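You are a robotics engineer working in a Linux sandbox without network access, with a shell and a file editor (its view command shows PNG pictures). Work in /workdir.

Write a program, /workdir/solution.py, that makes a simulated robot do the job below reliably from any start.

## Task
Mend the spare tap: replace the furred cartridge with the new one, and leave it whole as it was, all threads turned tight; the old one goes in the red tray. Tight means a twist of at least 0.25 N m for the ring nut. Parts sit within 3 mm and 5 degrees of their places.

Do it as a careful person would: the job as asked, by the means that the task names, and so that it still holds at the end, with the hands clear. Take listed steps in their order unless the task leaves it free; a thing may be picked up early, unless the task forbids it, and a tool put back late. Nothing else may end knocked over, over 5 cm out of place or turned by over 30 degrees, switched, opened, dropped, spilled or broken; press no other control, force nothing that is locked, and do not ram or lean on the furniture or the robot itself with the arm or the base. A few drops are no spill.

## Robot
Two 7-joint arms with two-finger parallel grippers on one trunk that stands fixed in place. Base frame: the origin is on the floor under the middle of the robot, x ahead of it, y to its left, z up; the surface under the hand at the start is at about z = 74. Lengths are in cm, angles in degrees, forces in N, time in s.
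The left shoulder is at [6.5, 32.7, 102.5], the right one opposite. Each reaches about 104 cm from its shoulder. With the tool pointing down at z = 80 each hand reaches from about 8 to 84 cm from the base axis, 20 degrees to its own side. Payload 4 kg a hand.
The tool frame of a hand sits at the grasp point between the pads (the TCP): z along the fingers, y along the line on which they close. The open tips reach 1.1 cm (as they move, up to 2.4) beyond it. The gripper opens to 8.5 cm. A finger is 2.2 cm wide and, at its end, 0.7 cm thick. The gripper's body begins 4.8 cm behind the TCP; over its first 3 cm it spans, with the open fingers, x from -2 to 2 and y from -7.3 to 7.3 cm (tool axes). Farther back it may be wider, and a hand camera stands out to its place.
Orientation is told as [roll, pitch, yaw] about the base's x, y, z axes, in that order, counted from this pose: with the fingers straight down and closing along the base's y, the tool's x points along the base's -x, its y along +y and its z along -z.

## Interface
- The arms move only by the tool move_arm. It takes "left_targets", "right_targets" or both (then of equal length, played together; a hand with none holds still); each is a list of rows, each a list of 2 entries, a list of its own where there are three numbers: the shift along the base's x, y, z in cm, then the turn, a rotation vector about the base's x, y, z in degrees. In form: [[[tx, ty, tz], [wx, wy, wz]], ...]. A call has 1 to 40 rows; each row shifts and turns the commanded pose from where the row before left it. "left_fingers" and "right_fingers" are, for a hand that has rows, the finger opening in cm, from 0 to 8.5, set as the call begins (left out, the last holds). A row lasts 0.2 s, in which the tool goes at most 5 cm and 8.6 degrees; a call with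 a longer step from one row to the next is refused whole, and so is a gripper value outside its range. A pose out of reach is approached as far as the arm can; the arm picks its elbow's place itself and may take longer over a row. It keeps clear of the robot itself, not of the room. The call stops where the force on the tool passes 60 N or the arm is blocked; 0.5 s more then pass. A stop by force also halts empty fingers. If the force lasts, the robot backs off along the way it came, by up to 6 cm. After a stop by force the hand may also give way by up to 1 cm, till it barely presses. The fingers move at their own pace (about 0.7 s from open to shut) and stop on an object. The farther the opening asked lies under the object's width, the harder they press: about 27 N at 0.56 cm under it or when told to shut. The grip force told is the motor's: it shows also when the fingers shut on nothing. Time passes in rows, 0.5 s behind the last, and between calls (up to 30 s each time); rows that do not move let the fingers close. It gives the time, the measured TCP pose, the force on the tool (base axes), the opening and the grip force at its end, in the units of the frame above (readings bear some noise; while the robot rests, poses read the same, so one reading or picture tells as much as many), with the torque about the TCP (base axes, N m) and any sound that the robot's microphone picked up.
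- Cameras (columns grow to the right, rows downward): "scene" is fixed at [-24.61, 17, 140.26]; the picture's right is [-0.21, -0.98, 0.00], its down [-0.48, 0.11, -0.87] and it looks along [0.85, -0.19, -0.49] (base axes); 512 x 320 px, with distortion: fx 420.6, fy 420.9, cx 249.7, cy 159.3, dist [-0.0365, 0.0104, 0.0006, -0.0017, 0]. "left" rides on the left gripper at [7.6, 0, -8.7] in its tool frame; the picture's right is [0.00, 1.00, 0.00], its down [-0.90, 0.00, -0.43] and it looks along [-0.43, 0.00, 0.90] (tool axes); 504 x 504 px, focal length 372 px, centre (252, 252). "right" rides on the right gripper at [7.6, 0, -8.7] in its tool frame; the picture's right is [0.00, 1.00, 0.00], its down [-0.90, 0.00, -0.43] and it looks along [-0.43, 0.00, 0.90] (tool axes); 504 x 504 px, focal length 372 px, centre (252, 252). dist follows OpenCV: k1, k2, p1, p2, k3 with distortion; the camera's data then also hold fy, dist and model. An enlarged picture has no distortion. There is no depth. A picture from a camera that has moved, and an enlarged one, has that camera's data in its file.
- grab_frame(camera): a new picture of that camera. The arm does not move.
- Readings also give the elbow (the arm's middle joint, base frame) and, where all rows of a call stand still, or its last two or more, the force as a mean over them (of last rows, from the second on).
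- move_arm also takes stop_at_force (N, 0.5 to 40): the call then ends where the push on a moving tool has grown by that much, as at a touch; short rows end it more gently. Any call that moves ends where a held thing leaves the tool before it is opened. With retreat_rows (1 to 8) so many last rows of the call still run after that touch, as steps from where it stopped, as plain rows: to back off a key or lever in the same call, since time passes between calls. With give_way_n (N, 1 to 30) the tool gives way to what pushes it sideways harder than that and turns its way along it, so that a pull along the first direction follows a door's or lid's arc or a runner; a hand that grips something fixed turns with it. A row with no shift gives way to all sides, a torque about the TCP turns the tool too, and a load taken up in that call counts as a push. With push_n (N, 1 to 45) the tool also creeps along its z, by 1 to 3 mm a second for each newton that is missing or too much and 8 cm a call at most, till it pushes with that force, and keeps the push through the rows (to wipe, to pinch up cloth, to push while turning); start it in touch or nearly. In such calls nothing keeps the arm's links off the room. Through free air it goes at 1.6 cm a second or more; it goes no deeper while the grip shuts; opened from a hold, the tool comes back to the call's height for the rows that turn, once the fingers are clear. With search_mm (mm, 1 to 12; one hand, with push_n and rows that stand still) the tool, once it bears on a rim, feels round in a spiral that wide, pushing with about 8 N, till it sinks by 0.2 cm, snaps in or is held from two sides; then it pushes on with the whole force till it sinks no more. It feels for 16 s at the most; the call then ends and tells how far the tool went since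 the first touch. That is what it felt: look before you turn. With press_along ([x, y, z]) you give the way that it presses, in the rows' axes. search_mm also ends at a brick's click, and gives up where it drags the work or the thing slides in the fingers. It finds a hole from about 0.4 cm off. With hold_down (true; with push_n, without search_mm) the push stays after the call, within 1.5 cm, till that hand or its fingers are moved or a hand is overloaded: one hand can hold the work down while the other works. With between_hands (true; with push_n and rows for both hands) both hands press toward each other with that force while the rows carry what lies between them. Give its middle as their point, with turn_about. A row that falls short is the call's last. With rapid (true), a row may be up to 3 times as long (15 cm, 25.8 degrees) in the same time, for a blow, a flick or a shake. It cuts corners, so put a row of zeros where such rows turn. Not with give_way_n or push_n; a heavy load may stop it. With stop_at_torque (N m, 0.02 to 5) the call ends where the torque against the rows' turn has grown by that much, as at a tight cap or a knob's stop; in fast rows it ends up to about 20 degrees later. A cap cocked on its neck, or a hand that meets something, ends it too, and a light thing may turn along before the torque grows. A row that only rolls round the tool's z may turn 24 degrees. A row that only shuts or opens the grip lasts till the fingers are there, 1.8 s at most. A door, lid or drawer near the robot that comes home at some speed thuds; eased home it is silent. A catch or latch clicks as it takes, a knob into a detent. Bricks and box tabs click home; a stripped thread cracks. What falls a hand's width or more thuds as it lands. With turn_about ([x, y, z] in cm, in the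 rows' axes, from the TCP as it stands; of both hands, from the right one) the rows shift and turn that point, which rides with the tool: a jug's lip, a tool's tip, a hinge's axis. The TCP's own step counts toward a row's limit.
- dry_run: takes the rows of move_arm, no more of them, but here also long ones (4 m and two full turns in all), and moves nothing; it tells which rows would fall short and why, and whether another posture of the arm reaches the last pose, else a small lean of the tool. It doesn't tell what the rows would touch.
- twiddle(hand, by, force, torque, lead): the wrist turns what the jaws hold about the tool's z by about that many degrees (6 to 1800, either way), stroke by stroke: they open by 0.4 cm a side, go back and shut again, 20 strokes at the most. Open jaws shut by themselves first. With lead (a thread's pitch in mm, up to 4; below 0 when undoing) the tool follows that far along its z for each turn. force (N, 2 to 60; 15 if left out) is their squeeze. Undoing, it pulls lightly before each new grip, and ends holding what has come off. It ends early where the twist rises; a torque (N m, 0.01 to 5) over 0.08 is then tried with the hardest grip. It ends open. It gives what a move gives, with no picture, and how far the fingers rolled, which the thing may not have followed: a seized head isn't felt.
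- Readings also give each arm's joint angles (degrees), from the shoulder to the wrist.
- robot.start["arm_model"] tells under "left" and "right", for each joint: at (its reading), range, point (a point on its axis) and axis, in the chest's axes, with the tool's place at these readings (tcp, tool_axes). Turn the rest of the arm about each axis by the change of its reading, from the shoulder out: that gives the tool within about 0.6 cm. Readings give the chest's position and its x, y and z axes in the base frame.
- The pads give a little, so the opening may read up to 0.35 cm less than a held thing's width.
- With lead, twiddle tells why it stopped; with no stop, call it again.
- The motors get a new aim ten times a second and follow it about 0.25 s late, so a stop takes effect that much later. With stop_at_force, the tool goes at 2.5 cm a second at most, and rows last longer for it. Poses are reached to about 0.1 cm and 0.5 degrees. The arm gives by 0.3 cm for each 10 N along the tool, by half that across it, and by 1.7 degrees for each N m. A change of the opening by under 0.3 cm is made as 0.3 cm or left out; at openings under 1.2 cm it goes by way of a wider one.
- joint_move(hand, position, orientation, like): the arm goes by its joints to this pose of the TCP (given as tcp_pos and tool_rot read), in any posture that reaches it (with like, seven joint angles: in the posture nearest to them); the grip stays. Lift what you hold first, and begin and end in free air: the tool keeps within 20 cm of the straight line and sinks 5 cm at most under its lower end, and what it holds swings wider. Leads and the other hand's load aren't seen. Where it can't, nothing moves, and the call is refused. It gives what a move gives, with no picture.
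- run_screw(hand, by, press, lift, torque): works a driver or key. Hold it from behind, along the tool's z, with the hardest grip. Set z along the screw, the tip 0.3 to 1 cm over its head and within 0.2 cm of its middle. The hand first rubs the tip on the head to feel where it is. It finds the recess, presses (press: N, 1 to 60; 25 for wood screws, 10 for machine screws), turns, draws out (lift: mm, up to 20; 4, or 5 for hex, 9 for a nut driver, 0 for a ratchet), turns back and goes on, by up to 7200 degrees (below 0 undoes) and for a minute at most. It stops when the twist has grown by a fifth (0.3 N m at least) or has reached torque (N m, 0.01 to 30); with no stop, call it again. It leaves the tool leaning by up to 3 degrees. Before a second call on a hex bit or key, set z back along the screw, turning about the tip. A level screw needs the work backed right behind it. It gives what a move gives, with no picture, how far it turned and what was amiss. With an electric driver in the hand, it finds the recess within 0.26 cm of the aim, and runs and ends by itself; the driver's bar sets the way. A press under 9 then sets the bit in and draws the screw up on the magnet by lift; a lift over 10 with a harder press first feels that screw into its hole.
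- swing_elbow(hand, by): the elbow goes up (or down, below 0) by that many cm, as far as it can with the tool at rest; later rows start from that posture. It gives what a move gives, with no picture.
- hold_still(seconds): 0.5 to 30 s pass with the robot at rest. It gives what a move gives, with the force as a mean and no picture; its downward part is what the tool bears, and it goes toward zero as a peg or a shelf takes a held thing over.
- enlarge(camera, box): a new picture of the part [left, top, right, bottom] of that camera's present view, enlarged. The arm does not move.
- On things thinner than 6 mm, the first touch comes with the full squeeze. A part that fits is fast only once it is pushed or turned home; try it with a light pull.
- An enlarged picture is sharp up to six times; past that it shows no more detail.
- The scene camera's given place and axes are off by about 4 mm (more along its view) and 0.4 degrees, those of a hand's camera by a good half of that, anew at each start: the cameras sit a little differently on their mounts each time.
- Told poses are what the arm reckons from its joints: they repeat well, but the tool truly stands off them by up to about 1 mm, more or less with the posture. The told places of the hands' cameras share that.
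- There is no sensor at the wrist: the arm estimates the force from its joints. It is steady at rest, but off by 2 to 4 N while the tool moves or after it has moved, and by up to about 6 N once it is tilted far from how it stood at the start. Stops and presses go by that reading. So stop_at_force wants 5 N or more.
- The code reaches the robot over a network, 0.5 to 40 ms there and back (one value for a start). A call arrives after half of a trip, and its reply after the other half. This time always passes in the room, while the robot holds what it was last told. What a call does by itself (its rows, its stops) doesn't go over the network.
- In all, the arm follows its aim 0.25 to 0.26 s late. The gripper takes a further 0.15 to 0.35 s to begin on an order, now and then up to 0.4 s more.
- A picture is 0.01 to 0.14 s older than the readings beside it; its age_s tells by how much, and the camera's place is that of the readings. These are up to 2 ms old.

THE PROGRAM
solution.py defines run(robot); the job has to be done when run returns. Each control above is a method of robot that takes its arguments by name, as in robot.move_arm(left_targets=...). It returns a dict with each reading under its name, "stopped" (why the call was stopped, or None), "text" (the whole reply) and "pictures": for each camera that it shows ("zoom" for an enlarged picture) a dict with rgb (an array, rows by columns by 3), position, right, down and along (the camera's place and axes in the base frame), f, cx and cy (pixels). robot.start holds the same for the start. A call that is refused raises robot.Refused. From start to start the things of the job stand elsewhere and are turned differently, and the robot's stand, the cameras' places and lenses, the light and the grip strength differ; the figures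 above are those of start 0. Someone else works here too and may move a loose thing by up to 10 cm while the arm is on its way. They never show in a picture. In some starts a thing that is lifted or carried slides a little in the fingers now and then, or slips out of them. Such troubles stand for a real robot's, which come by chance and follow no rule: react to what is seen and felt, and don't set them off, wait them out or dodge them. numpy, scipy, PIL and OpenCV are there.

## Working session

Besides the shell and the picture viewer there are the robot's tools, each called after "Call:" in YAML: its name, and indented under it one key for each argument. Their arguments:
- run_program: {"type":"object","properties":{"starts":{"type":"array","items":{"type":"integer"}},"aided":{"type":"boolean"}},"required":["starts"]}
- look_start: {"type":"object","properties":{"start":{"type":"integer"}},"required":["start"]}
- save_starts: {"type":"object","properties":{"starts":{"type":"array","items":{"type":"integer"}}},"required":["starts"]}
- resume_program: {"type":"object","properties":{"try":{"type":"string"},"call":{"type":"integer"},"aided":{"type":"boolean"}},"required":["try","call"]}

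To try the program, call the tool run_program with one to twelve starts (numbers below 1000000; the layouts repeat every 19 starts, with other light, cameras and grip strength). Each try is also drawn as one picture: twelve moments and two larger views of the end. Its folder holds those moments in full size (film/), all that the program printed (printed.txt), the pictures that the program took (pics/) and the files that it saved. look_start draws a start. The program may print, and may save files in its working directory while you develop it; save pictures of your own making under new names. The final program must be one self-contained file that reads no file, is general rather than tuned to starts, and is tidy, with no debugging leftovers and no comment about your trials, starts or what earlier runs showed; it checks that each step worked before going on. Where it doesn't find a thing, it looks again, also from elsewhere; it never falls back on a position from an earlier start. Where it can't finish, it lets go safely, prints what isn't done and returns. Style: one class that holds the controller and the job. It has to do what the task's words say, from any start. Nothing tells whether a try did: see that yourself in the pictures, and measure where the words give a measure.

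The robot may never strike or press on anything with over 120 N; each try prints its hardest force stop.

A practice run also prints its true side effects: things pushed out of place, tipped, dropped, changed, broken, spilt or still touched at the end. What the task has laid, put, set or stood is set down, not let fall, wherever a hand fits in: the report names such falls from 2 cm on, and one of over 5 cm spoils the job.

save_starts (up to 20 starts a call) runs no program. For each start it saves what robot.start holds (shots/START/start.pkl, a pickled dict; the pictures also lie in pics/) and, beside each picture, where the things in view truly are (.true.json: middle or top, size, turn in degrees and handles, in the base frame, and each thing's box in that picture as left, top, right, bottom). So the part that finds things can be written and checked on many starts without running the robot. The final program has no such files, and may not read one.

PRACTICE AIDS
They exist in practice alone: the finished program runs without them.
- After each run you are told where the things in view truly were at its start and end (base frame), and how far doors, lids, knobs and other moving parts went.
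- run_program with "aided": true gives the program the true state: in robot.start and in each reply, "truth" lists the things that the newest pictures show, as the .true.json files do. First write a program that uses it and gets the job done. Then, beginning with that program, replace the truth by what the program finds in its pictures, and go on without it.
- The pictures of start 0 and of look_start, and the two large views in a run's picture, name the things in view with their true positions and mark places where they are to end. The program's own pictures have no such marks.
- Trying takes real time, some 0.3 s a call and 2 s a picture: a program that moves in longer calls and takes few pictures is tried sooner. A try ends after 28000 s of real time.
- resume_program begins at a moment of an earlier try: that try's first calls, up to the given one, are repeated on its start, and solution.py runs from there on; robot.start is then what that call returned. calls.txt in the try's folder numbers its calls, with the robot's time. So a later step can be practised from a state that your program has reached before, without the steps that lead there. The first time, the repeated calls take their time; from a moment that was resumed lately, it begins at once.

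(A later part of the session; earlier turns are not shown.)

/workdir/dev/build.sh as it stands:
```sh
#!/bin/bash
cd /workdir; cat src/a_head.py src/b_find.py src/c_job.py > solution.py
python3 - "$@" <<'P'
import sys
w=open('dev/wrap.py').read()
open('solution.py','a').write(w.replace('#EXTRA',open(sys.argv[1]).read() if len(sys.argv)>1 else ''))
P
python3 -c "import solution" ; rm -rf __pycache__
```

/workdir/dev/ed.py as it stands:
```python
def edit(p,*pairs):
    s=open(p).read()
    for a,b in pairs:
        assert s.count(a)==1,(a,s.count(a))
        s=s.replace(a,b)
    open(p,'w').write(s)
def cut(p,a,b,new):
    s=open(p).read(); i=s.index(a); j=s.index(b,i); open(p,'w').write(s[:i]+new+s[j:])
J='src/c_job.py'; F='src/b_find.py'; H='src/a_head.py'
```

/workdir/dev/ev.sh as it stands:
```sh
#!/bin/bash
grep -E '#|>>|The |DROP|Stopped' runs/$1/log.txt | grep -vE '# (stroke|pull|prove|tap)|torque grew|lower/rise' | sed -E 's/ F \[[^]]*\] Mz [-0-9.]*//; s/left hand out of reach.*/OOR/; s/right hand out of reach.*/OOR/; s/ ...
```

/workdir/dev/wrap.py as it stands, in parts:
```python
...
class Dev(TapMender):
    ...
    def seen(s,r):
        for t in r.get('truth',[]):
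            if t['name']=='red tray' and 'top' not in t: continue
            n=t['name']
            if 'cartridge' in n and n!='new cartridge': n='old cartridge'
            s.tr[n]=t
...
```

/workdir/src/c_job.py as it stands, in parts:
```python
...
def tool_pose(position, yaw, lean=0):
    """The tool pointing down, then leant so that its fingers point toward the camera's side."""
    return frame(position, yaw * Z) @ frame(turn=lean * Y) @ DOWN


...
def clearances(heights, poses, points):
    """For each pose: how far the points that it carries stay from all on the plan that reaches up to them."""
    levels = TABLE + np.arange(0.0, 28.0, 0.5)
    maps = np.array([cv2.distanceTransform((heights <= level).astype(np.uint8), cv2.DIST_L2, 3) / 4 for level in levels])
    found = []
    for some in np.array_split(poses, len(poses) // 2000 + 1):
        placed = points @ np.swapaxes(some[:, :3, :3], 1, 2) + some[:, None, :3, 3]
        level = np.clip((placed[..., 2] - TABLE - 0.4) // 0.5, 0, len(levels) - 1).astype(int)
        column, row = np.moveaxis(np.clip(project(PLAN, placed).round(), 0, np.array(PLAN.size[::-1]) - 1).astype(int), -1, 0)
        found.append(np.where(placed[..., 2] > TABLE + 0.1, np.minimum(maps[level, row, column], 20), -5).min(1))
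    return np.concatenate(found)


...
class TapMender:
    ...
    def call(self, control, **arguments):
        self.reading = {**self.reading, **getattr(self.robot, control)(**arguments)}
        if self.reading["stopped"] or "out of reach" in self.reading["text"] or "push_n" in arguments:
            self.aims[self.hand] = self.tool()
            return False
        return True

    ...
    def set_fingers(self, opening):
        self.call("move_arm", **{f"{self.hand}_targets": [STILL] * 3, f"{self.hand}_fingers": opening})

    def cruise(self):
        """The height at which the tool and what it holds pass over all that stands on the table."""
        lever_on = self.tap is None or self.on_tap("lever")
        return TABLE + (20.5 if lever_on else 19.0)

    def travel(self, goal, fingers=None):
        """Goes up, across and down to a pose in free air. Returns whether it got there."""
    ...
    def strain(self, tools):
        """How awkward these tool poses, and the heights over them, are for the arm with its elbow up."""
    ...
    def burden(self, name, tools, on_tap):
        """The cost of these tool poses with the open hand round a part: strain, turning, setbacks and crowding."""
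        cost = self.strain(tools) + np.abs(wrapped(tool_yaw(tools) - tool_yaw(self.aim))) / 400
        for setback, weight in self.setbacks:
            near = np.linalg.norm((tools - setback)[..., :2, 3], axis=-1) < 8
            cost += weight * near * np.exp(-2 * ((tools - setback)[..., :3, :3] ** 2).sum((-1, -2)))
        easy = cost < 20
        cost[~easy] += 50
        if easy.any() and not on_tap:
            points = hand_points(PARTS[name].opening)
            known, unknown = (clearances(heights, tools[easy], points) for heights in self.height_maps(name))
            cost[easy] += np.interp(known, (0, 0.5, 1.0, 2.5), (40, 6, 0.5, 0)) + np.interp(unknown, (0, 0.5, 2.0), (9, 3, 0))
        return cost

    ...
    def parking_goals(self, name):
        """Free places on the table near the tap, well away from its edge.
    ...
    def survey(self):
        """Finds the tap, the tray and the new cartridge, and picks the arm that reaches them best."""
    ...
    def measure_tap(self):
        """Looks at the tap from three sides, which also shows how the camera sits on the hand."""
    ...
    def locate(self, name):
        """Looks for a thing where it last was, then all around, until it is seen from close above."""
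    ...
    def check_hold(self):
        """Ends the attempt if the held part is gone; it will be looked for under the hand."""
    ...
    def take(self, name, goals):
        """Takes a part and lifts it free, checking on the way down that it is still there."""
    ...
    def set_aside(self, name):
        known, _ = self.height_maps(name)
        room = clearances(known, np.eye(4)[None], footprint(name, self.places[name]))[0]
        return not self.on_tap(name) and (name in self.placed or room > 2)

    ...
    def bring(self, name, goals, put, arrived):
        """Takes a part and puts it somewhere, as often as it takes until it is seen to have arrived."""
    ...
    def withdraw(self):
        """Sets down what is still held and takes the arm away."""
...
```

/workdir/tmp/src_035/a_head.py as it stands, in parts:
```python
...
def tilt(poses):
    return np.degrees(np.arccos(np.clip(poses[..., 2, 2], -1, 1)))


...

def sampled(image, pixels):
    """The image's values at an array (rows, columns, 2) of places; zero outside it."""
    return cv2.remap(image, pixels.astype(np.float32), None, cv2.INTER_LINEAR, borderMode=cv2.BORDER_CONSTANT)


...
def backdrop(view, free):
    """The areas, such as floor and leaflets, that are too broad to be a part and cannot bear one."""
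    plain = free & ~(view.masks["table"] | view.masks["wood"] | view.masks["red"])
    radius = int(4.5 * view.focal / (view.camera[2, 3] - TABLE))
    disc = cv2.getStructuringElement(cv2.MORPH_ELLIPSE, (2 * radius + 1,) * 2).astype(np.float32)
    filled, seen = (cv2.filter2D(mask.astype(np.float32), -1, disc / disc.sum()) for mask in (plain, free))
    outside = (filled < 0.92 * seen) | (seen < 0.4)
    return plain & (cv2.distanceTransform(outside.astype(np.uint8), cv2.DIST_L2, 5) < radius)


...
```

```bash
cd /workdir && cat > tmp/e.py <<'E'
exec(open('dev/ed.py').read())
edit(J,
('''    maps = np.array([cv2.distanceTransform((heights <= level).astype(np.uint8), cv2.DIST_L2, 3) / 4 for level in levels])
''','''    maps = np.array([(depth_in(heights <= level) - depth_in(heights > level)) / 4 for level in levels])
'''),
('np.interp(known, (0, 0.5, 1.0, 2.5), (40, 6, 0.5, 0))','np.interp(known, (-2, 0, 0.5, 1.0, 2.5), (70, 25, 6, 0.5, 0))'),
('np.interp(unknown, (0, 0.5, 2.0), (9, 3, 0))','np.interp(unknown, (-3, 0.5, 2.0), (12, 3, 0))'),
)
edit(H,('''def sampled(''','''def depth_in(mask):
    """For each pixel of a mask: how far it is from the mask's border."""
    return cv2.distanceTransform(mask.astype(np.uint8), cv2.DIST_L2, 5)


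def sampled('''),
('cv2.distanceTransform(outside.astype(np.uint8), cv2.DIST_L2, 5) < radius','depth_in(outside) < radius'))
E
python3 tmp/e.py; cat > dev/drop2.py <<'E'
class X_(Dev):
    """practice only: lets the lever fall from carrying height a few times, to exercise the recovery"""
    def mend(s):
        r=np.random.default_rng(int(np.asarray(s.robot.start['pictures']['scene']['rgb']).sum())%2**31)
        s.survey(); s.measure_tap(); name='lever'
        try:
            for k in range(3):
                s.attempt=0; s.setbacks=[]
                s.locate(name); s.take(name,s.parking_goals(name))
                g=s.parking_goals(name); G=g.poses[r.integers(0,200)]
                p=s.tap[:3,3]+(G[:3,3]-s.tap[:3,3])*r.uniform(0.55,1.0)
                for _ in range(400):
                    T=tool_pose((*p[:2],s.cruise()),r.uniform(0,360),r.uniform(40,55)*r.choice([-1,1]))
                    if s.strain(T)<8: break
                s.travel(T); s.set_fingers(8.5); s.call('hold_still',seconds=1.5)
                with suppress(InterruptedError): s.check_hold()
                t0=s.reading['t']; seen=[]
                def arrived(n):
                    seen.append(round(float(tilt(s.places[n])))); return s.set_aside(n) and tilt(s.places[n])<10
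                s.bring(name,s.parking_goals,s.park,arrived)
                print('DROP',seen,'%.0fs'%(s.reading['t']-t0))
        except (RuntimeError,InterruptedError) as e: print('Stopped',e)
        s.withdraw()
Job=X_
E
bash dev/build.sh dev/drop2.py
```

```text
(no output)
```

Call:
run_program:
  starts: [55,62,40,45,47,56,59,60]
  aided: true

```text
start 55: the program ran to its end; ended at 299 s after 166 calls; force stops 0; side effects: none; picture: runs/036_start55/film.png
truly, at the start (base frame, cm): new cartridge middle [37.6, 0.3, 77.4], turned -169.0 degrees; ring nut middle [51.0, 0.1, 83.3], turned -45.0 degrees; tap lever middle [48.5, -2.4, 87.4], turned -45.0 degrees; red tray top [63.8, -6.0, 74.4], turned 128.0 degrees; blue caramel jar middle [65.8, -19.7, 76.2], turned -45.0 degrees; red tray middle [63.8, -6.0, 75.1], turned 128.0 degrees
truly, at the end (base frame, cm): new cartridge middle [37.6, 0.3, 77.4], turned -169.0 degrees; ring nut middle [51.0, 0.1, 83.3], turned -45.0 degrees; tap lever middle [52.9, -14.3, 76.0], turned 36.0 degrees; furred cartridge middle [51.0, 0.1, 83.8], turned -45.0 degrees; red tray top [63.8, -6.0, 74.4], turned 128.0 degrees; striped tea towel middle [55.7, 64.2, 100.8], its own corners [[68.3, 53.0, 88.7], [45.9, 75.1, 87.4], [44.0, 75.1, 89.9], [65.5, 52.8, 88.7]], 6% lying open
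truly, parts that move: brown carton left wall turns from 90 (shut) to 0 (open) degrees: 2 at the start, 2 to 2 on the way, 2 at the end; brown carton left bottom flap turns from 90 (shut) to 0 (open) degrees: 0 at the start, 0 to 0 on the way, 0 at the end; brown carton left top flap turns from 90 (shut) to 0 (open) degrees: 0 at the start, 0 to 0 on the way, 0 at the end; brown carton front bottom flap turns from 90 (shut) to 0 (open) degrees: 0 at the start, 0 to 0 on the way, 0 at the end; brown carton front top flap turns from 90 (shut) to 0 (open) degrees: 0 at the start, 0 to 0 on the way, 0 at the end; brown carton back wall turns from 90 (shut) to 0 (open) degrees: 178 at the start, 178 to 178 on the way, 178 at the end
 DROP [173, 173, 90, 0] 213s Stopped it is no longer where it was seen right looks 26 cpu 77 grip 36.1 Ez 113.08 Ey -34.11 -1.11  inserts 0 twists

start 62: the program ran to its end; ended at 875 s after 405 calls; force stops 0; side effects: none; picture: runs/036_start62/film.png
truly, at the start (base frame, cm): new cartridge middle [53.4, -8.0, 77.4], turned -31.0 degrees; ring nut middle [43.9, 0.1, 83.3], turned -45.0 degrees; tap lever middle [41.4, -2.4, 87.4], turned -45.0 degrees; red tray top [62.3, 4.3, 74.4], turned -45.0 degrees; blue caramel jar middle [58.8, -19.7, 76.2], turned -45.0 degrees; red jam jar middle [65.8, -12.7, 76.2], turned -45.0 degrees; mixer tap leaflet middle [73.8, 18.8, 87.3], turned -43.0 degrees
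truly, at the end (base frame, cm): new cartridge middle [53.4, -8.0, 77.4], turned -31.0 degrees; ring nut middle [43.9, 0.1, 83.3], turned -45.0 degrees; tap lever middle [44.9, 15.2, 75.6], turned -26.0 degrees; furred cartridge middle [43.9, 0.1, 83.8], turned -45.0 degrees; red tray top [62.3, 4.3, 74.4], turned -45.0 degrees; striped tea towel middle [48.7, 64.2, 100.8], its own corners [[61.2, 53.0, 88.7], [38.8, 75.1, 87.4], [36.9, 75.1, 89.9], [58.5, 52.9, 88.7]], 6% lying open
truly, parts that move: brown carton left wall turns from 90 (shut) to 0 (open) degrees: 2 at the start, 2 to 2 on the way, 2 at the end; brown carton left bottom flap turns from 90 (shut) to 0 (open) degrees: 0 at the start, 0 to 0 on the way, 0 at the end; brown carton left top flap turns from 90 (shut) to 0 (open) degrees: 0 at the start, 0 to 0 on the way, 0 at the end; brown carton front bottom flap turns from 90 (shut) to 0 (open) degrees: 0 at the start, 0 to 0 on the way, 0 at the end; brown carton front top flap turns from 90 (shut) to 0 (open) degrees: 0 at the start, 0 to 0 on the way, 0 at the end
 The lever: the fingers did not close on it. The lever: the fingers met something. The lever: the fingers met something. The lever: the fingers met something. The lever: the fingers met something. The lever: the fingers met something. The lever: the fingers met something. The lever: the fingers met something. The lever: the fingers met something. The lever: the fingers met something. The lever: the fingers met something. The lever: the fingers met something. The lever: the fingers met something. The lever: the fingers met something. The lever: the fingers met something. The lever: the fingers met something. The lever: the fingers met something. The lever: the fingers met something. The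 lever: the fingers met something. The lever: the fingers met something. The lever: the fingers met something. The lever: the fingers met something. The lever: the fingers met something. The lever: the fingers met something. Stopped the lever could not be brought to its place left looks 32 cpu 369 grip 26.2 Ez 123.5 Ey -1.01 39.3  inserts 0 twists

start 40: the program ran to its end; ended at 52 s after 24 calls; force stops 0; side effects: mt lever on the floor; picture: runs/036_start40/film.png
truly, at the start (base frame, cm): new cartridge middle [57.7, 5.3, 77.4], turned 125.0 degrees; ring nut middle [51.0, 0.1, 83.3], turned -45.0 degrees; tap lever middle [48.5, -2.4, 87.4], turned -45.0 degrees; red tray top [69.4, 4.3, 74.4], turned -45.0 degrees; red tray middle [69.4, 4.3, 75.1], turned -45.0 degrees; mixer tap leaflet middle [80.7, 17.6, 87.3], turned -50.0 degrees
truly, at the end (base frame, cm): new cartridge middle [57.7, 5.3, 77.4], turned 125.0 degrees; ring nut middle [51.0, 0.1, 83.3], turned -45.0 degrees; tap lever middle [33.5, 40.5, 1.3], turned 2.0 degrees; furred cartridge middle [51.0, 0.1, 83.8], turned -45.0 degrees; red tray top [69.4, 4.3, 74.4], turned -45.0 degrees; striped tea towel middle [55.7, 64.2, 100.8], its own corners [[68.3, 53.0, 88.7], [45.9, 75.1, 87.4], [44.0, 75.1, 89.9], [65.5, 52.9, 88.7]], 6% lying open
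truly, parts that move: brown carton left wall turns from 90 (shut) to 0 (open) degrees: 2 at the start, 2 to 2 on the way, 2 at the end; brown carton left bottom flap turns from 90 (shut) to 0 (open) degrees: 0 at the start, 0 to 0 on the way, 0 at the end; brown carton left top flap turns from 90 (shut) to 0 (open) degrees: 0 at the start, 0 to 0 on the way, 0 at the end; brown carton front bottom flap turns from 90 (shut) to 0 (open) degrees: 0 at the start, 0 to 0 on the way, 0 at the end
 Stopped slip left looks 6 cpu 12 grip 26.8 Ez 133.59 Ey 14.0 39.29  inserts 0 twists

start 45: the program ran to its end; ended at 335 s after 173 calls; force stops 0; side effects: none; picture: runs/036_start45/film.png
truly, at the start (base frame, cm): new cartridge middle [44.5, 3.3, 77.4], turned 16.0 degrees; ring nut middle [43.9, -7.0, 83.3], turned -45.0 degrees; tap lever middle [41.4, -9.5, 87.4], turned -45.0 degrees; red tray top [33.0, -7.0, 74.4], turned -165.0 degrees; red tray middle [33.0, -7.0, 75.1], turned -165.0 degrees; blue caramel jar middle [58.8, -26.8, 76.2], turned -45.0 degrees; red jam jar middle [65.8, -19.7, 76.2], turned -45.0 degrees; mixer tap leaflet middle [74.9, 11.8, 87.3], turned -43.0 degrees
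truly, at the end (base frame, cm): new cartridge middle [44.5, 3.3, 77.4], turned 16.0 degrees; ring nut middle [43.9, -7.0, 83.3], turned -45.0 degrees; tap lever middle [52.7, 5.6, 76.0], turned 138.0 degrees; furred cartridge middle [43.9, -7.0, 83.8], turned -45.0 degrees; red tray top [33.0, -7.0, 74.4], turned -165.0 degrees; striped tea towel middle [48.7, 57.1, 100.8], its own corners [[61.2, 45.9, 88.7], [38.8, 68.1, 87.4], [36.9, 68.0, 89.9], [58.5, 45.8, 88.7]], 6% lying open
truly, parts that move: brown carton left wall turns from 90 (shut) to 0 (open) degrees: 2 at the start, 2 to 2 on the way, 2 at the end; brown carton left bottom flap turns from 90 (shut) to 0 (open) degrees: 0 at the start, 0 to 0 on the way, 0 at the end; brown carton left top flap turns from 90 (shut) to 0 (open) degrees: 0 at the start, 0 to 0 on the way, 0 at the end; brown carton front bottom flap turns from 90 (shut) to 0 (open) degrees: 0 at the start, 0 to 0 on the way, 0 at the end; brown carton front top flap turns from 90 (shut) to 0 (open) degrees: 0 at the start, 0 to 0 on the way, 0 at the end; brown carton back bottom flap turns from 90 (shut) to 0 (open) degrees: 0 at the start, 0 to 0 on the way, 0 at the end; brown carton back wall turns from 90 (shut) to 0 (open) degrees: 178 at the start, 178 to 178 on the way, 178 at the end
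 The lever: the way is blocked. The lever: it found no proper footing. DROP [173, 173, 173, 90, 0] 255s Stopped it is no longer where it was seen right looks 27 cpu 86 grip 35.2 Ez 95.3 Ey -57.0 4.6  inserts 0 twists

start 47: the program ran to its end; ended at 607 s after 113 calls; force stops 0; side effects: mt lever on the floor; picture: runs/036_start47/film.png
truly, at the start (base frame, cm): new cartridge middle [60.3, -3.7, 77.4], turned 85.0 degrees; ring nut middle [46.0, -3.9, 83.3], turned 0.0 degrees; tap lever middle [46.0, -7.4, 87.4], turned 0.0 degrees; red tray top [43.3, 4.8, 74.4], turned -176.0 degrees; mixer tap leaflet middle [53.7, 24.8, 87.3], turned -8.0 degrees; red tray middle [43.3, 4.8, 75.1], turned -176.0 degrees
truly, at the end (base frame, cm): new cartridge middle [60.3, -3.7, 77.4], turned 85.0 degrees; ring nut middle [46.0, -3.9, 83.3], turned 0.0 degrees; tap lever middle [19.1, -22.3, 2.0], turned -26.0 degrees; furred cartridge middle [46.0, -3.9, 83.8], turned 0.0 degrees; red tray top [43.3, 4.8, 74.4], turned -176.0 degrees; striped tea towel middle [4.0, 44.8, 100.8], its own corners [[20.8, 45.8, 88.7], [-10.7, 45.5, 87.4], [-12.0, 44.2, 89.9], [18.9, 43.7, 88.7]], 6% lying open; mixer tap leaflet middle [53.7, 24.8, 87.3], turned -8.0 degrees
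truly, parts that move: brown carton left wall turns from 90 (shut) to 0 (open) degrees: 2 at the start, 2 to 2 on the way, 2 at the end; brown carton left bottom flap turns from 90 (shut) to 0 (open) degrees: 0 at the start, 0 to 0 on the way, 0 at the end; brown carton left top flap turns from 90 (shut) to 0 (open) degrees: 0 at the start, 0 to 0 on the way, 0 at the end; brown carton front bottom flap turns from 90 (shut) to 0 (open) degrees: 0 at the start, 0 to 0 on the way, 0 at the end
 The lever: it is no longer where it was seen. Stopped the lever was not found right looks 33 cpu 437 grip 32.3 Ez 126.62 Ey -32.49 -8.0  inserts 0 twists

start 56: the program ran to its end; ended at 349 s after 62 calls; force stops 0; side effects: mt lever on the floor; picture: runs/036_start56/film.png
truly, at the start (base frame, cm): new cartridge middle [44.4, -10.0, 77.4], turned -149.0 degrees; ring nut middle [43.9, 0.1, 83.3], turned -45.0 degrees; tap lever middle [41.4, -2.4, 87.4], turned -45.0 degrees; red tray top [54.8, -3.3, 74.4], turned -127.0 degrees; mixer tap leaflet middle [72.1, 16.4, 87.3], turned -40.0 degrees
truly, at the end (base frame, cm): new cartridge middle [44.4, -10.0, 77.4], turned -149.0 degrees; ring nut middle [43.9, 0.1, 83.3], turned -45.0 degrees; tap lever middle [22.7, 67.2, 1.3], turned 41.0 degrees; furred cartridge middle [43.9, 0.1, 83.8], turned -45.0 degrees; red tray top [54.8, -3.3, 74.4], turned -127.0 degrees; striped tea towel middle [48.7, 64.2, 100.8], its own corners [[61.2, 53.0, 88.7], [38.8, 75.1, 87.4], [36.9, 75.1, 89.9], [58.5, 52.8, 88.7]], 6% lying open
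truly, parts that move: brown carton left wall turns from 90 (shut) to 0 (open) degrees: 2 at the start, 2 to 2 on the way, 2 at the end; brown carton left bottom flap turns from 90 (shut) to 0 (open) degrees: 0 at the start, 0 to 0 on the way, 0 at the end; brown carton left top flap turns from 90 (shut) to 0 (open) degrees: 0 at the start, 0 to 0 on the way, 0 at the end; brown carton front top flap turns from 90 (shut) to 0 (open) degrees: 0 at the start, 0 to 0 on the way, 0 at the end; brown carton front bottom flap turns from 90 (shut) to 0 (open) degrees: 0 at the start, 0 to 0 on the way, 0 at the end
 Stopped the lever was not found right looks 19 cpu 258 grip 32.6 Ez 128.59 Ey -39.88 -3.27  inserts 0 twists

start 59: the program ran to its end; ended at 321 s after 64 calls; force stops 0; side effects: mt lever on the floor; picture: runs/036_start59/film.png
truly, at the start (base frame, cm): new cartridge middle [57.7, 5.3, 77.4], turned 125.0 degrees; ring nut middle [51.0, 0.1, 83.3], turned -45.0 degrees; tap lever middle [48.5, -2.4, 87.4], turned -45.0 degrees; red tray top [69.4, 4.3, 74.4], turned -45.0 degrees; striped tea towel middle [55.7, 64.2, 100.8], its own corners [[68.3, 53.0, 88.7], [45.9, 75.1, 87.4], [44.0, 75.1, 89.9], [65.5, 52.9, 88.7]], 6% lying open; blue caramel jar middle [65.8, -19.7, 76.2], turned -45.0 degrees; mixer tap leaflet middle [80.7, 17.6, 87.3], turned -50.0 degrees; red tray middle [69.4, 4.3, 75.1], turned -45.0 degrees
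truly, at the end (base frame, cm): new cartridge middle [57.7, 5.3, 77.4], turned 125.0 degrees; ring nut middle [51.0, 0.1, 83.3], turned -45.0 degrees; furred cartridge middle [51.0, 0.1, 83.8], turned -45.0 degrees; red tray top [69.4, 4.3, 74.4], turned -45.0 degrees; striped tea towel middle [55.7, 64.2, 100.8], its own corners [[68.3, 53.0, 88.7], [45.9, 75.1, 87.4], [44.0, 75.1, 89.9], [65.5, 52.9, 88.7]], 6% lying open
truly, parts that move: brown carton left wall turns from 90 (shut) to 0 (open) degrees: 2 at the start, 2 to 2 on the way, 2 at the end; brown carton left bottom flap turns from 90 (shut) to 0 (open) degrees: 0 at the start, 0 to 0 on the way, 0 at the end; brown carton left top flap turns from 90 (shut) to 0 (open) degrees: 0 at the start, 0 to 0 on the way, 0 at the end; brown carton front bottom flap turns from 90 (shut) to 0 (open) degrees: 0 at the start, 0 to 0 on the way, 0 at the end
 Stopped the lever was not found left looks 19 cpu 226 grip 27.2 Ez 124.9 Ey 0.11 33.9  inserts 0 twists

start 60: the program ran to its end; ended at 1860 s after 803 calls; force stops 0; side effects: mt lever on the floor; mt lever was dropped, not set down; picture: runs/036_start60/film.png
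truly, at the start (base frame, cm): new cartridge middle [46.2, 8.7, 77.4], turned -157.0 degrees; ring nut middle [51.0, 0.1, 83.3], turned -45.0 degrees; tap lever middle [48.5, -2.4, 87.4], turned -45.0 degrees; red tray top [69.4, 4.3, 74.4], turned -45.0 degrees; blue caramel jar middle [65.8, -19.7, 76.2], turned -45.0 degrees; red jam jar middle [72.9, -12.7, 76.2], turned -45.0 degrees
truly, at the end (base frame, cm): new cartridge middle [46.2, 8.6, 77.4], turned -157.0 degrees; ring nut middle [51.0, 0.1, 83.3], turned -46.0 degrees; furred cartridge middle [51.0, 0.1, 83.8], turned -45.0 degrees; red tray top [69.4, 4.3, 74.4], turned -45.0 degrees; striped tea towel middle [55.7, 64.2, 100.8], its own corners [[68.3, 53.0, 88.7], [45.9, 75.1, 87.4], [44.0, 75.1, 89.9], [65.5, 52.8, 88.7]], 6% lying open
truly, parts that move: brown carton left wall turns from 90 (shut) to 0 (open) degrees: 2 at the start, 2 to 2 on the way, 2 at the end; brown carton left bottom flap turns from 90 (shut) to 0 (open) degrees: 0 at the start, 0 to 0 on the way, 0 at the end; brown carton left top flap turns from 90 (shut) to 0 (open) degrees: 0 at the start, 0 to 0 on the way, 0 at the end; brown carton front bottom flap turns from 90 (shut) to 0 (open) degrees: 0 at the start, 0 to 0 on the way, 0 at the end; brown carton front top flap turns from 90 (shut) to 0 (open) degrees: 0 at the start, 0 to 0 on the way, 0 at the end; brown carton back bottom flap turns from 90 (shut) to 0 (open) degrees: 0 at the start, 0 to 0 on the way, 0 at the end; brown carton back wall turns from 90 (shut) to 0 (open) degrees: 178 at the start, 178 to 178 on the way, 178 at the end
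 The lever: the way is blocked. The lever: the way is blocked. The lever: the way is blocked. The lever: the way is blocked. The lever: the way is blocked. The lever: the way is blocked. The lever: it is no longer where it was seen. The lever: it is no longer where it was seen. The lever: it is no longer where it was seen. The lever: it is no longer where it was seen. The lever: it is no longer where it was seen. DROP [90, 90, 90, 90, 90, 90, 173, 90, 90, 90, 173, 90, 0, 0] 750s DROP [0] 7s The lever: the fingers did not close on it. The lever: the fingers met something. The lever: the fingers met something. The lever: the fingers met something. The lever: the fingers met something. The lever: the fingers met something. The lever: the fingers met something. The lever: the fingers met something. The lever: the fingers met something. The lever: the fingers met something. The lever: the fingers met something. The lever: the fingers met something. The lever: the fingers met something. The lever: the fingers met something. The lever: the fingers met something. The lever: the fingers met something. The lever: the fingers met something. The lever: the fingers met something. The lever: the fingers met something. The lever: the fingers met something. The lever: the fingers did not close on it. The lever: the fingers did not close on it. The lever: the fingers did not close on it. The lever: the fingers met something. Stopped the lever could not be brought to its place left looks 110 cpu 786 grip 38.2 Ez 102.5 Ey -3.0 39.49  inserts 0 twists
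```

```bash
cd /workdir && for s in 55 45; do echo == $s; bash dev/ev.sh 036_start$s | cut -c1-150; done; echo == 40; tail -12 runs/036_start40/log.txt | cut -c1-220
```

```text
== 55
 # find lever v6 at [51. 0. 85.5] tilt 0 err [ 0.01 -0.05 0.12] eyaw 0.0 c 0.77 s 0.70 v 1.00
 19 44.9 take/rise r [51.0, 0.06, 89.51] [0.0, -0.4, -135.1] g 4.19 J [18, 66, -4] E [33, -22, 133] >> heard: pop
 27 54.8 _run_code/set_fingers r [53.34, 6.42, 92.96] [0.4, -51.6, -58.5] g 8.51 J [58, 107, 58] E [28, -1, 119] >> heard: thud
 # find lever None v7 [62.4, 7.9, 75.3] 173
 # find lever v8 at [59.5 10.2 77. ] tilt 173 err [0.03 0.08 0.07] eyaw -179.4 ttilt 173 c 0.55 s 0.65 v 1.00
 # find lever v9 at [59.5 10.2 77. ] tilt 173 err [0.02 0.04 0.07] eyaw -179.8 ttilt 173 c 0.82 s 0.72 v 1.00
 # find lever v10 at [59.4 10.1 77. ] tilt 173 err [-0.06 -0.04 0.07] eyaw -179.7 ttilt 173 c 0.84 s 0.67 v 0.97
 # find lever v11 at [59.5 10.2 77. ] tilt 173 err [ 0.01 -0.04 0.07] eyaw 179.9 ttilt 173 c 0.84 s 0.65 v 0.96
 # grip lever v13 at [ 56.3 -14.2 80.3] tilt 173 err [0.05 0.1 0.15] eyaw 179.3 ttilt 173 [0.66] in tool [0.35 0.02 0.98]
 # setdown 0.18
 # find lever v14 at [ 56.2 -14. 77. ] tilt 173 err [ 0.04 -0.06 0.07] eyaw 179.8 ttilt 173 c 0.87 s 0.66 v 1.00
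 # find lever v15 at [ 56.1 -13.8 77. ] tilt 173 err [0.01 0.25 0.07] eyaw 178.3 ttilt 173 c 0.92 s 0.65 v 0.74
 # find lever v16 at [ 56.1 -13.8 77. ] tilt 173 err [-0.06 0.14 0.07] eyaw -179.8 ttilt 173 c 0.88 s 0.59 v 0.77
 # grip lever v18 at [51.2 14.9 79.1] tilt 90 err [ 0.18 -0.14 0.15] eyaw 91.8 ttilt 90 [0.65] in tool [0.54 0.03 1.18]
 # setdown 0.27
 # find lever v19 at [50.9 15.1 76.1] tilt 90 err [0.11 0.04 0.01] eyaw 90.0 ttilt 90 c 0.57 s 0.54 v 1.00
 # find lever v20 at [50.6 15. 76.1] tilt 90 err [-0.13 0.07 0.01] eyaw 89.1 ttilt 90 c 0.50 s 0.50 v 0.80
 # find lever v21 at [50.7 15. 76.1] tilt 90 err [-0.05 -0.01 0.01] eyaw 90.6 ttilt 90 c 0.40 s 0.58 v 0.80
 # grip lever v23 at [ 55.3 -12.6 77.8] tilt 33 err [-0. -0.22 -0. ] eyaw 3.9 ttilt 34 [0.55] in tool [0.29 0.08 2.38]
 # setdown 0.18
151 263.9 park/set_down r [55.06, -9.51, 79.21] [14.2, -37.8, -110.3] g 6.43 J [42, 91, 17] E [38, -11, 119] >> stopped in row 7 (right hand): FORCE
 # find lever v24 at [ 56. -11.3 74. ] tilt 0 err [0.08 0.06 0.05] eyaw 0.4 c 0.82 s 0.67 v 1.00
DROP [173, 173, 90, 0] 213s
 # find lever v25 at [ 55.9 -11.3 74. ] tilt 0 err [0.05 0.07 0.05] eyaw 0.8 c 0.77 s 0.65 v 1.00
 # find lever v26 at [ 54.7 -12.4 74. ] tilt 0 err [ 4.17 -0.68 0.05] eyaw 7.5 c -0.02 s 0.13 v 0.99
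Stopped it is no longer where it was seen
== 45
 # find lever v6 at [43.9 -7. 85.4] tilt 0 err [0.03 0.05 0.05] eyaw -0.1 c 0.64 s 0.71 v 1.00
 19 45.4 take/rise r [43.96, -7.03, 89.39] [-0.3, 0.2, -135.1] g 4.19 J [5, 53, 6] E [25, -24, 139] >> heard: pop
 26 55.1 _run_code/set_fingers r [55.13, -0.56, 93.05] [0.1, 40.2, 113.6] g 8.51 J [10, 89, -108] E [23, -1, 124] >> heard: thud
 # find lever v7 at [54.2 -5.2 77. ] tilt 173 err [-0.03 -0.01 0.07] eyaw 179.0 ttilt 173 c 0.84 s 0.66 v 1.00
 # find lever v8 at [54.2 -5.1 77. ] tilt 173 err [-0.03 -0. 0.07] eyaw 179.7 ttilt 173 c 0.60 s 0.61 v 1.00
 # find lever v9 at [54.1 -5.1 77. ] tilt 173 err [-0.18 -0.03 0.07] eyaw -178.8 ttilt 173 c 0.52 s 0.63 v 0.97
 # grip lever v11 at [ 49.2 -21. 80.3] tilt 173 err [-0.01 0.01 0.13] eyaw -179.0 ttilt 173 [0.58] in tool [-0.04 -0.04 1.04]
 # setdown 0.11
 # find lever v12 at [ 49. -21.1 77. ] tilt 173 err [-0.02 -0.09 0.07] eyaw 179.9 ttilt 173 c 0.84 s 0.63 v 1.00
 64 129.2 reach/travel r [48.24, -20.03, 81.77] [-10.7, 49.0, 110.9] g 6.43 J [33, 38, -139] E [17, -1, 127] >> stopped in row 26 (right hand): FORCE
The lever: the way is blocked.
 # find lever v13 at [ 49.1 -21. 77. ] tilt 173 err [ 0.04 -0.08 0.07] eyaw 179.3 ttilt 173 c 0.86 s 0.62 v 1.00
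 # find lever v14 at [ 49. -20.9 77. ] tilt 173 err [-0.03 0.07 0.07] eyaw 180.0 ttilt 173 c 0.46 s 0.56 v 1.00
 # find lever v15 at [ 49. -20.9 77. ] tilt 173 err [-0.03 0.07 0.07] eyaw 180.0 ttilt 173 c 0.39 s 0.56 v 1.00
 # grip lever v17 at [61.1 -7.3 78.8] tilt 90 err [ 0.09 -0.4 -0.88] eyaw 101.6 ttilt 91 [0.53] in tool [-0.48 -0.04 1.72]
 # setdown -0.65
The lever: it found no proper footing.
 # grip lever v19 at [56.7 0.9 79.9] tilt 96 err [-0.01 0.06 -0.07] eyaw 149.3 ttilt 95 [0.58] in tool [-0.13 -0.03 1.04]
 # setdown -0.11
123 231.1 travel/rise r [55.37, 3.68, 77.5] [28.6, 64.1, 147.4] g 6.4 J [60, 115, -102] E [28, 2, 95] >> OOR
 # find lever v20 at [56.9 0.7 76.1] tilt 90 err [-0.02 0.16 0.01] eyaw 90.5 ttilt 90 c 0.32 s 0.56 v 1.00
 # find lever v21 at [56.9 0.6 76.1] tilt 90 err [0. 0.1 0.01] eyaw 89.9 ttilt 90 c 0.35 s 0.56 v 0.98
 # find lever v22 at [56.9 0.7 76.1] tilt 90 err [0.01 0.04 0.01] eyaw 88.2 ttilt 90 c 0.28 s 0.59 v 0.95
 # grip lever v24 at [55.1 -0.5 77.9] tilt 33 err [-0.16 0.01 -0.02] eyaw -0.4 ttilt 33 [0.64] in tool [-0.46 -0.02 1.68]
 # setdown -0.14
 # find lever v25 at [54.9 0.3 74. ] tilt 0 err [-0.14 -0.07 0.05] eyaw -0.1 c 0.86 s 0.62 v 1.00
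DROP [173, 173, 173, 90, 0] 255s
 # find lever v26 at [54.9 0.4 74. ] tilt 0 err [-0.11 -0.07 0.05] eyaw -0.8 c 0.87 s 0.61 v 1.00
 # find lever v27 at [53.7 1.4 74. ] tilt 0 err [ 3.52 -1.73 0.05] eyaw -3.2 c -0.01 s 0.07 v 1.00
Stopped it is no longer where it was seen
== 40
 14   33.5 reach/travel             l [50.92, 0.03, 91.52] [0.0, 0.0, -134.6] F [-0.8, 0.7, 0.8] Mz 0.05 g 6.43 J [-9, 67, -75] E [26, 15, 135] 
 15   35.7 _run_code/take           l [50.88, 0.1, 87.77] [0.0, 0.0, -134.6] F [-0.8, 0.2, 1.5] Mz 0.02 g 6.43 J [-10, 62, -74] E [27, 14, 134] 
 16   36.4 take/settle_on           l [50.99, 0.02, 87.89] [0.1, 0.0, -134.6] F [-0.6, 0.1, 0.6] Mz -0.04 g 6.43 J [-10, 62, -74] E [27, 14, 134] 
 17   37.1 take/settle_on           l [50.88, -0.0, 87.75] [0.1, 0.0, -134.6] F [0.1, 0.3, 0.6] Mz -0.09 g 6.43 J [-10, 62, -74] E [27, 14, 134] 
 18   39.1 close_on/set_fingers     l [50.9, 0.01, 87.76] [0.1, 0.0, -134.6] F [0.1, 0.3, 0.2] Mz -0.1 g 4.2 J [-10, 62, -74] E [27, 14, 134] 
 19   42.7 take/rise                l [50.93, 0.02, 89.28] [0.2, 0.0, -134.6] F [-0.9, 0.3, -2.1] Mz -0.14 g 4.2 J [-9, 64, -75] E [27, 14, 134] >> heard: pop
 20   43.9 travel/rise              l [50.88, 0.02, 93.11] [0.1, 0.0, -134.6] F [-0.1, 1.0, -0.5] Mz -0.13 g 3.6 J [-9, 69, -75] E [26, 15, 135] 
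 21   45.6 let_go/set_fingers       l [50.88, -0.01, 93.0] [0.1, 0.0, -134.6] F [-0.2, 1.1, 0.0] Mz -0.13 g 6.43 J [-9, 69, -75] E [26, 15, 135] >> heard: thud, thud
Stopped it slipped out of the fingers
 22   46.3 clear_arm/rise           l [50.88, 0.01, 94.54] [0.2, 0.0, -134.6] F [-0.3, 0.7, -1.1] Mz -0.06 g 6.43 J [-9, 71, -75] E [25, 16, 136] 
 23   48.0 withdraw/clear_arm       l [44.02, 0.04, 106.85] [0.2, 0.1, -134.6] F [-0.8, 1.5, -0.5] Mz -0.06 g 6.43 J [-6, 86, -81] E [19, 19, 140] 
 24   51.9 withdraw/clear_arm       l [27.95, 32.0, 112.02] [-0.3, 0.3, 90.1] F [-0.7, 0.1, -1.1] Mz -0.06 g 6.43 J [5, 89, 78] E [-3, 39, 143] 
```

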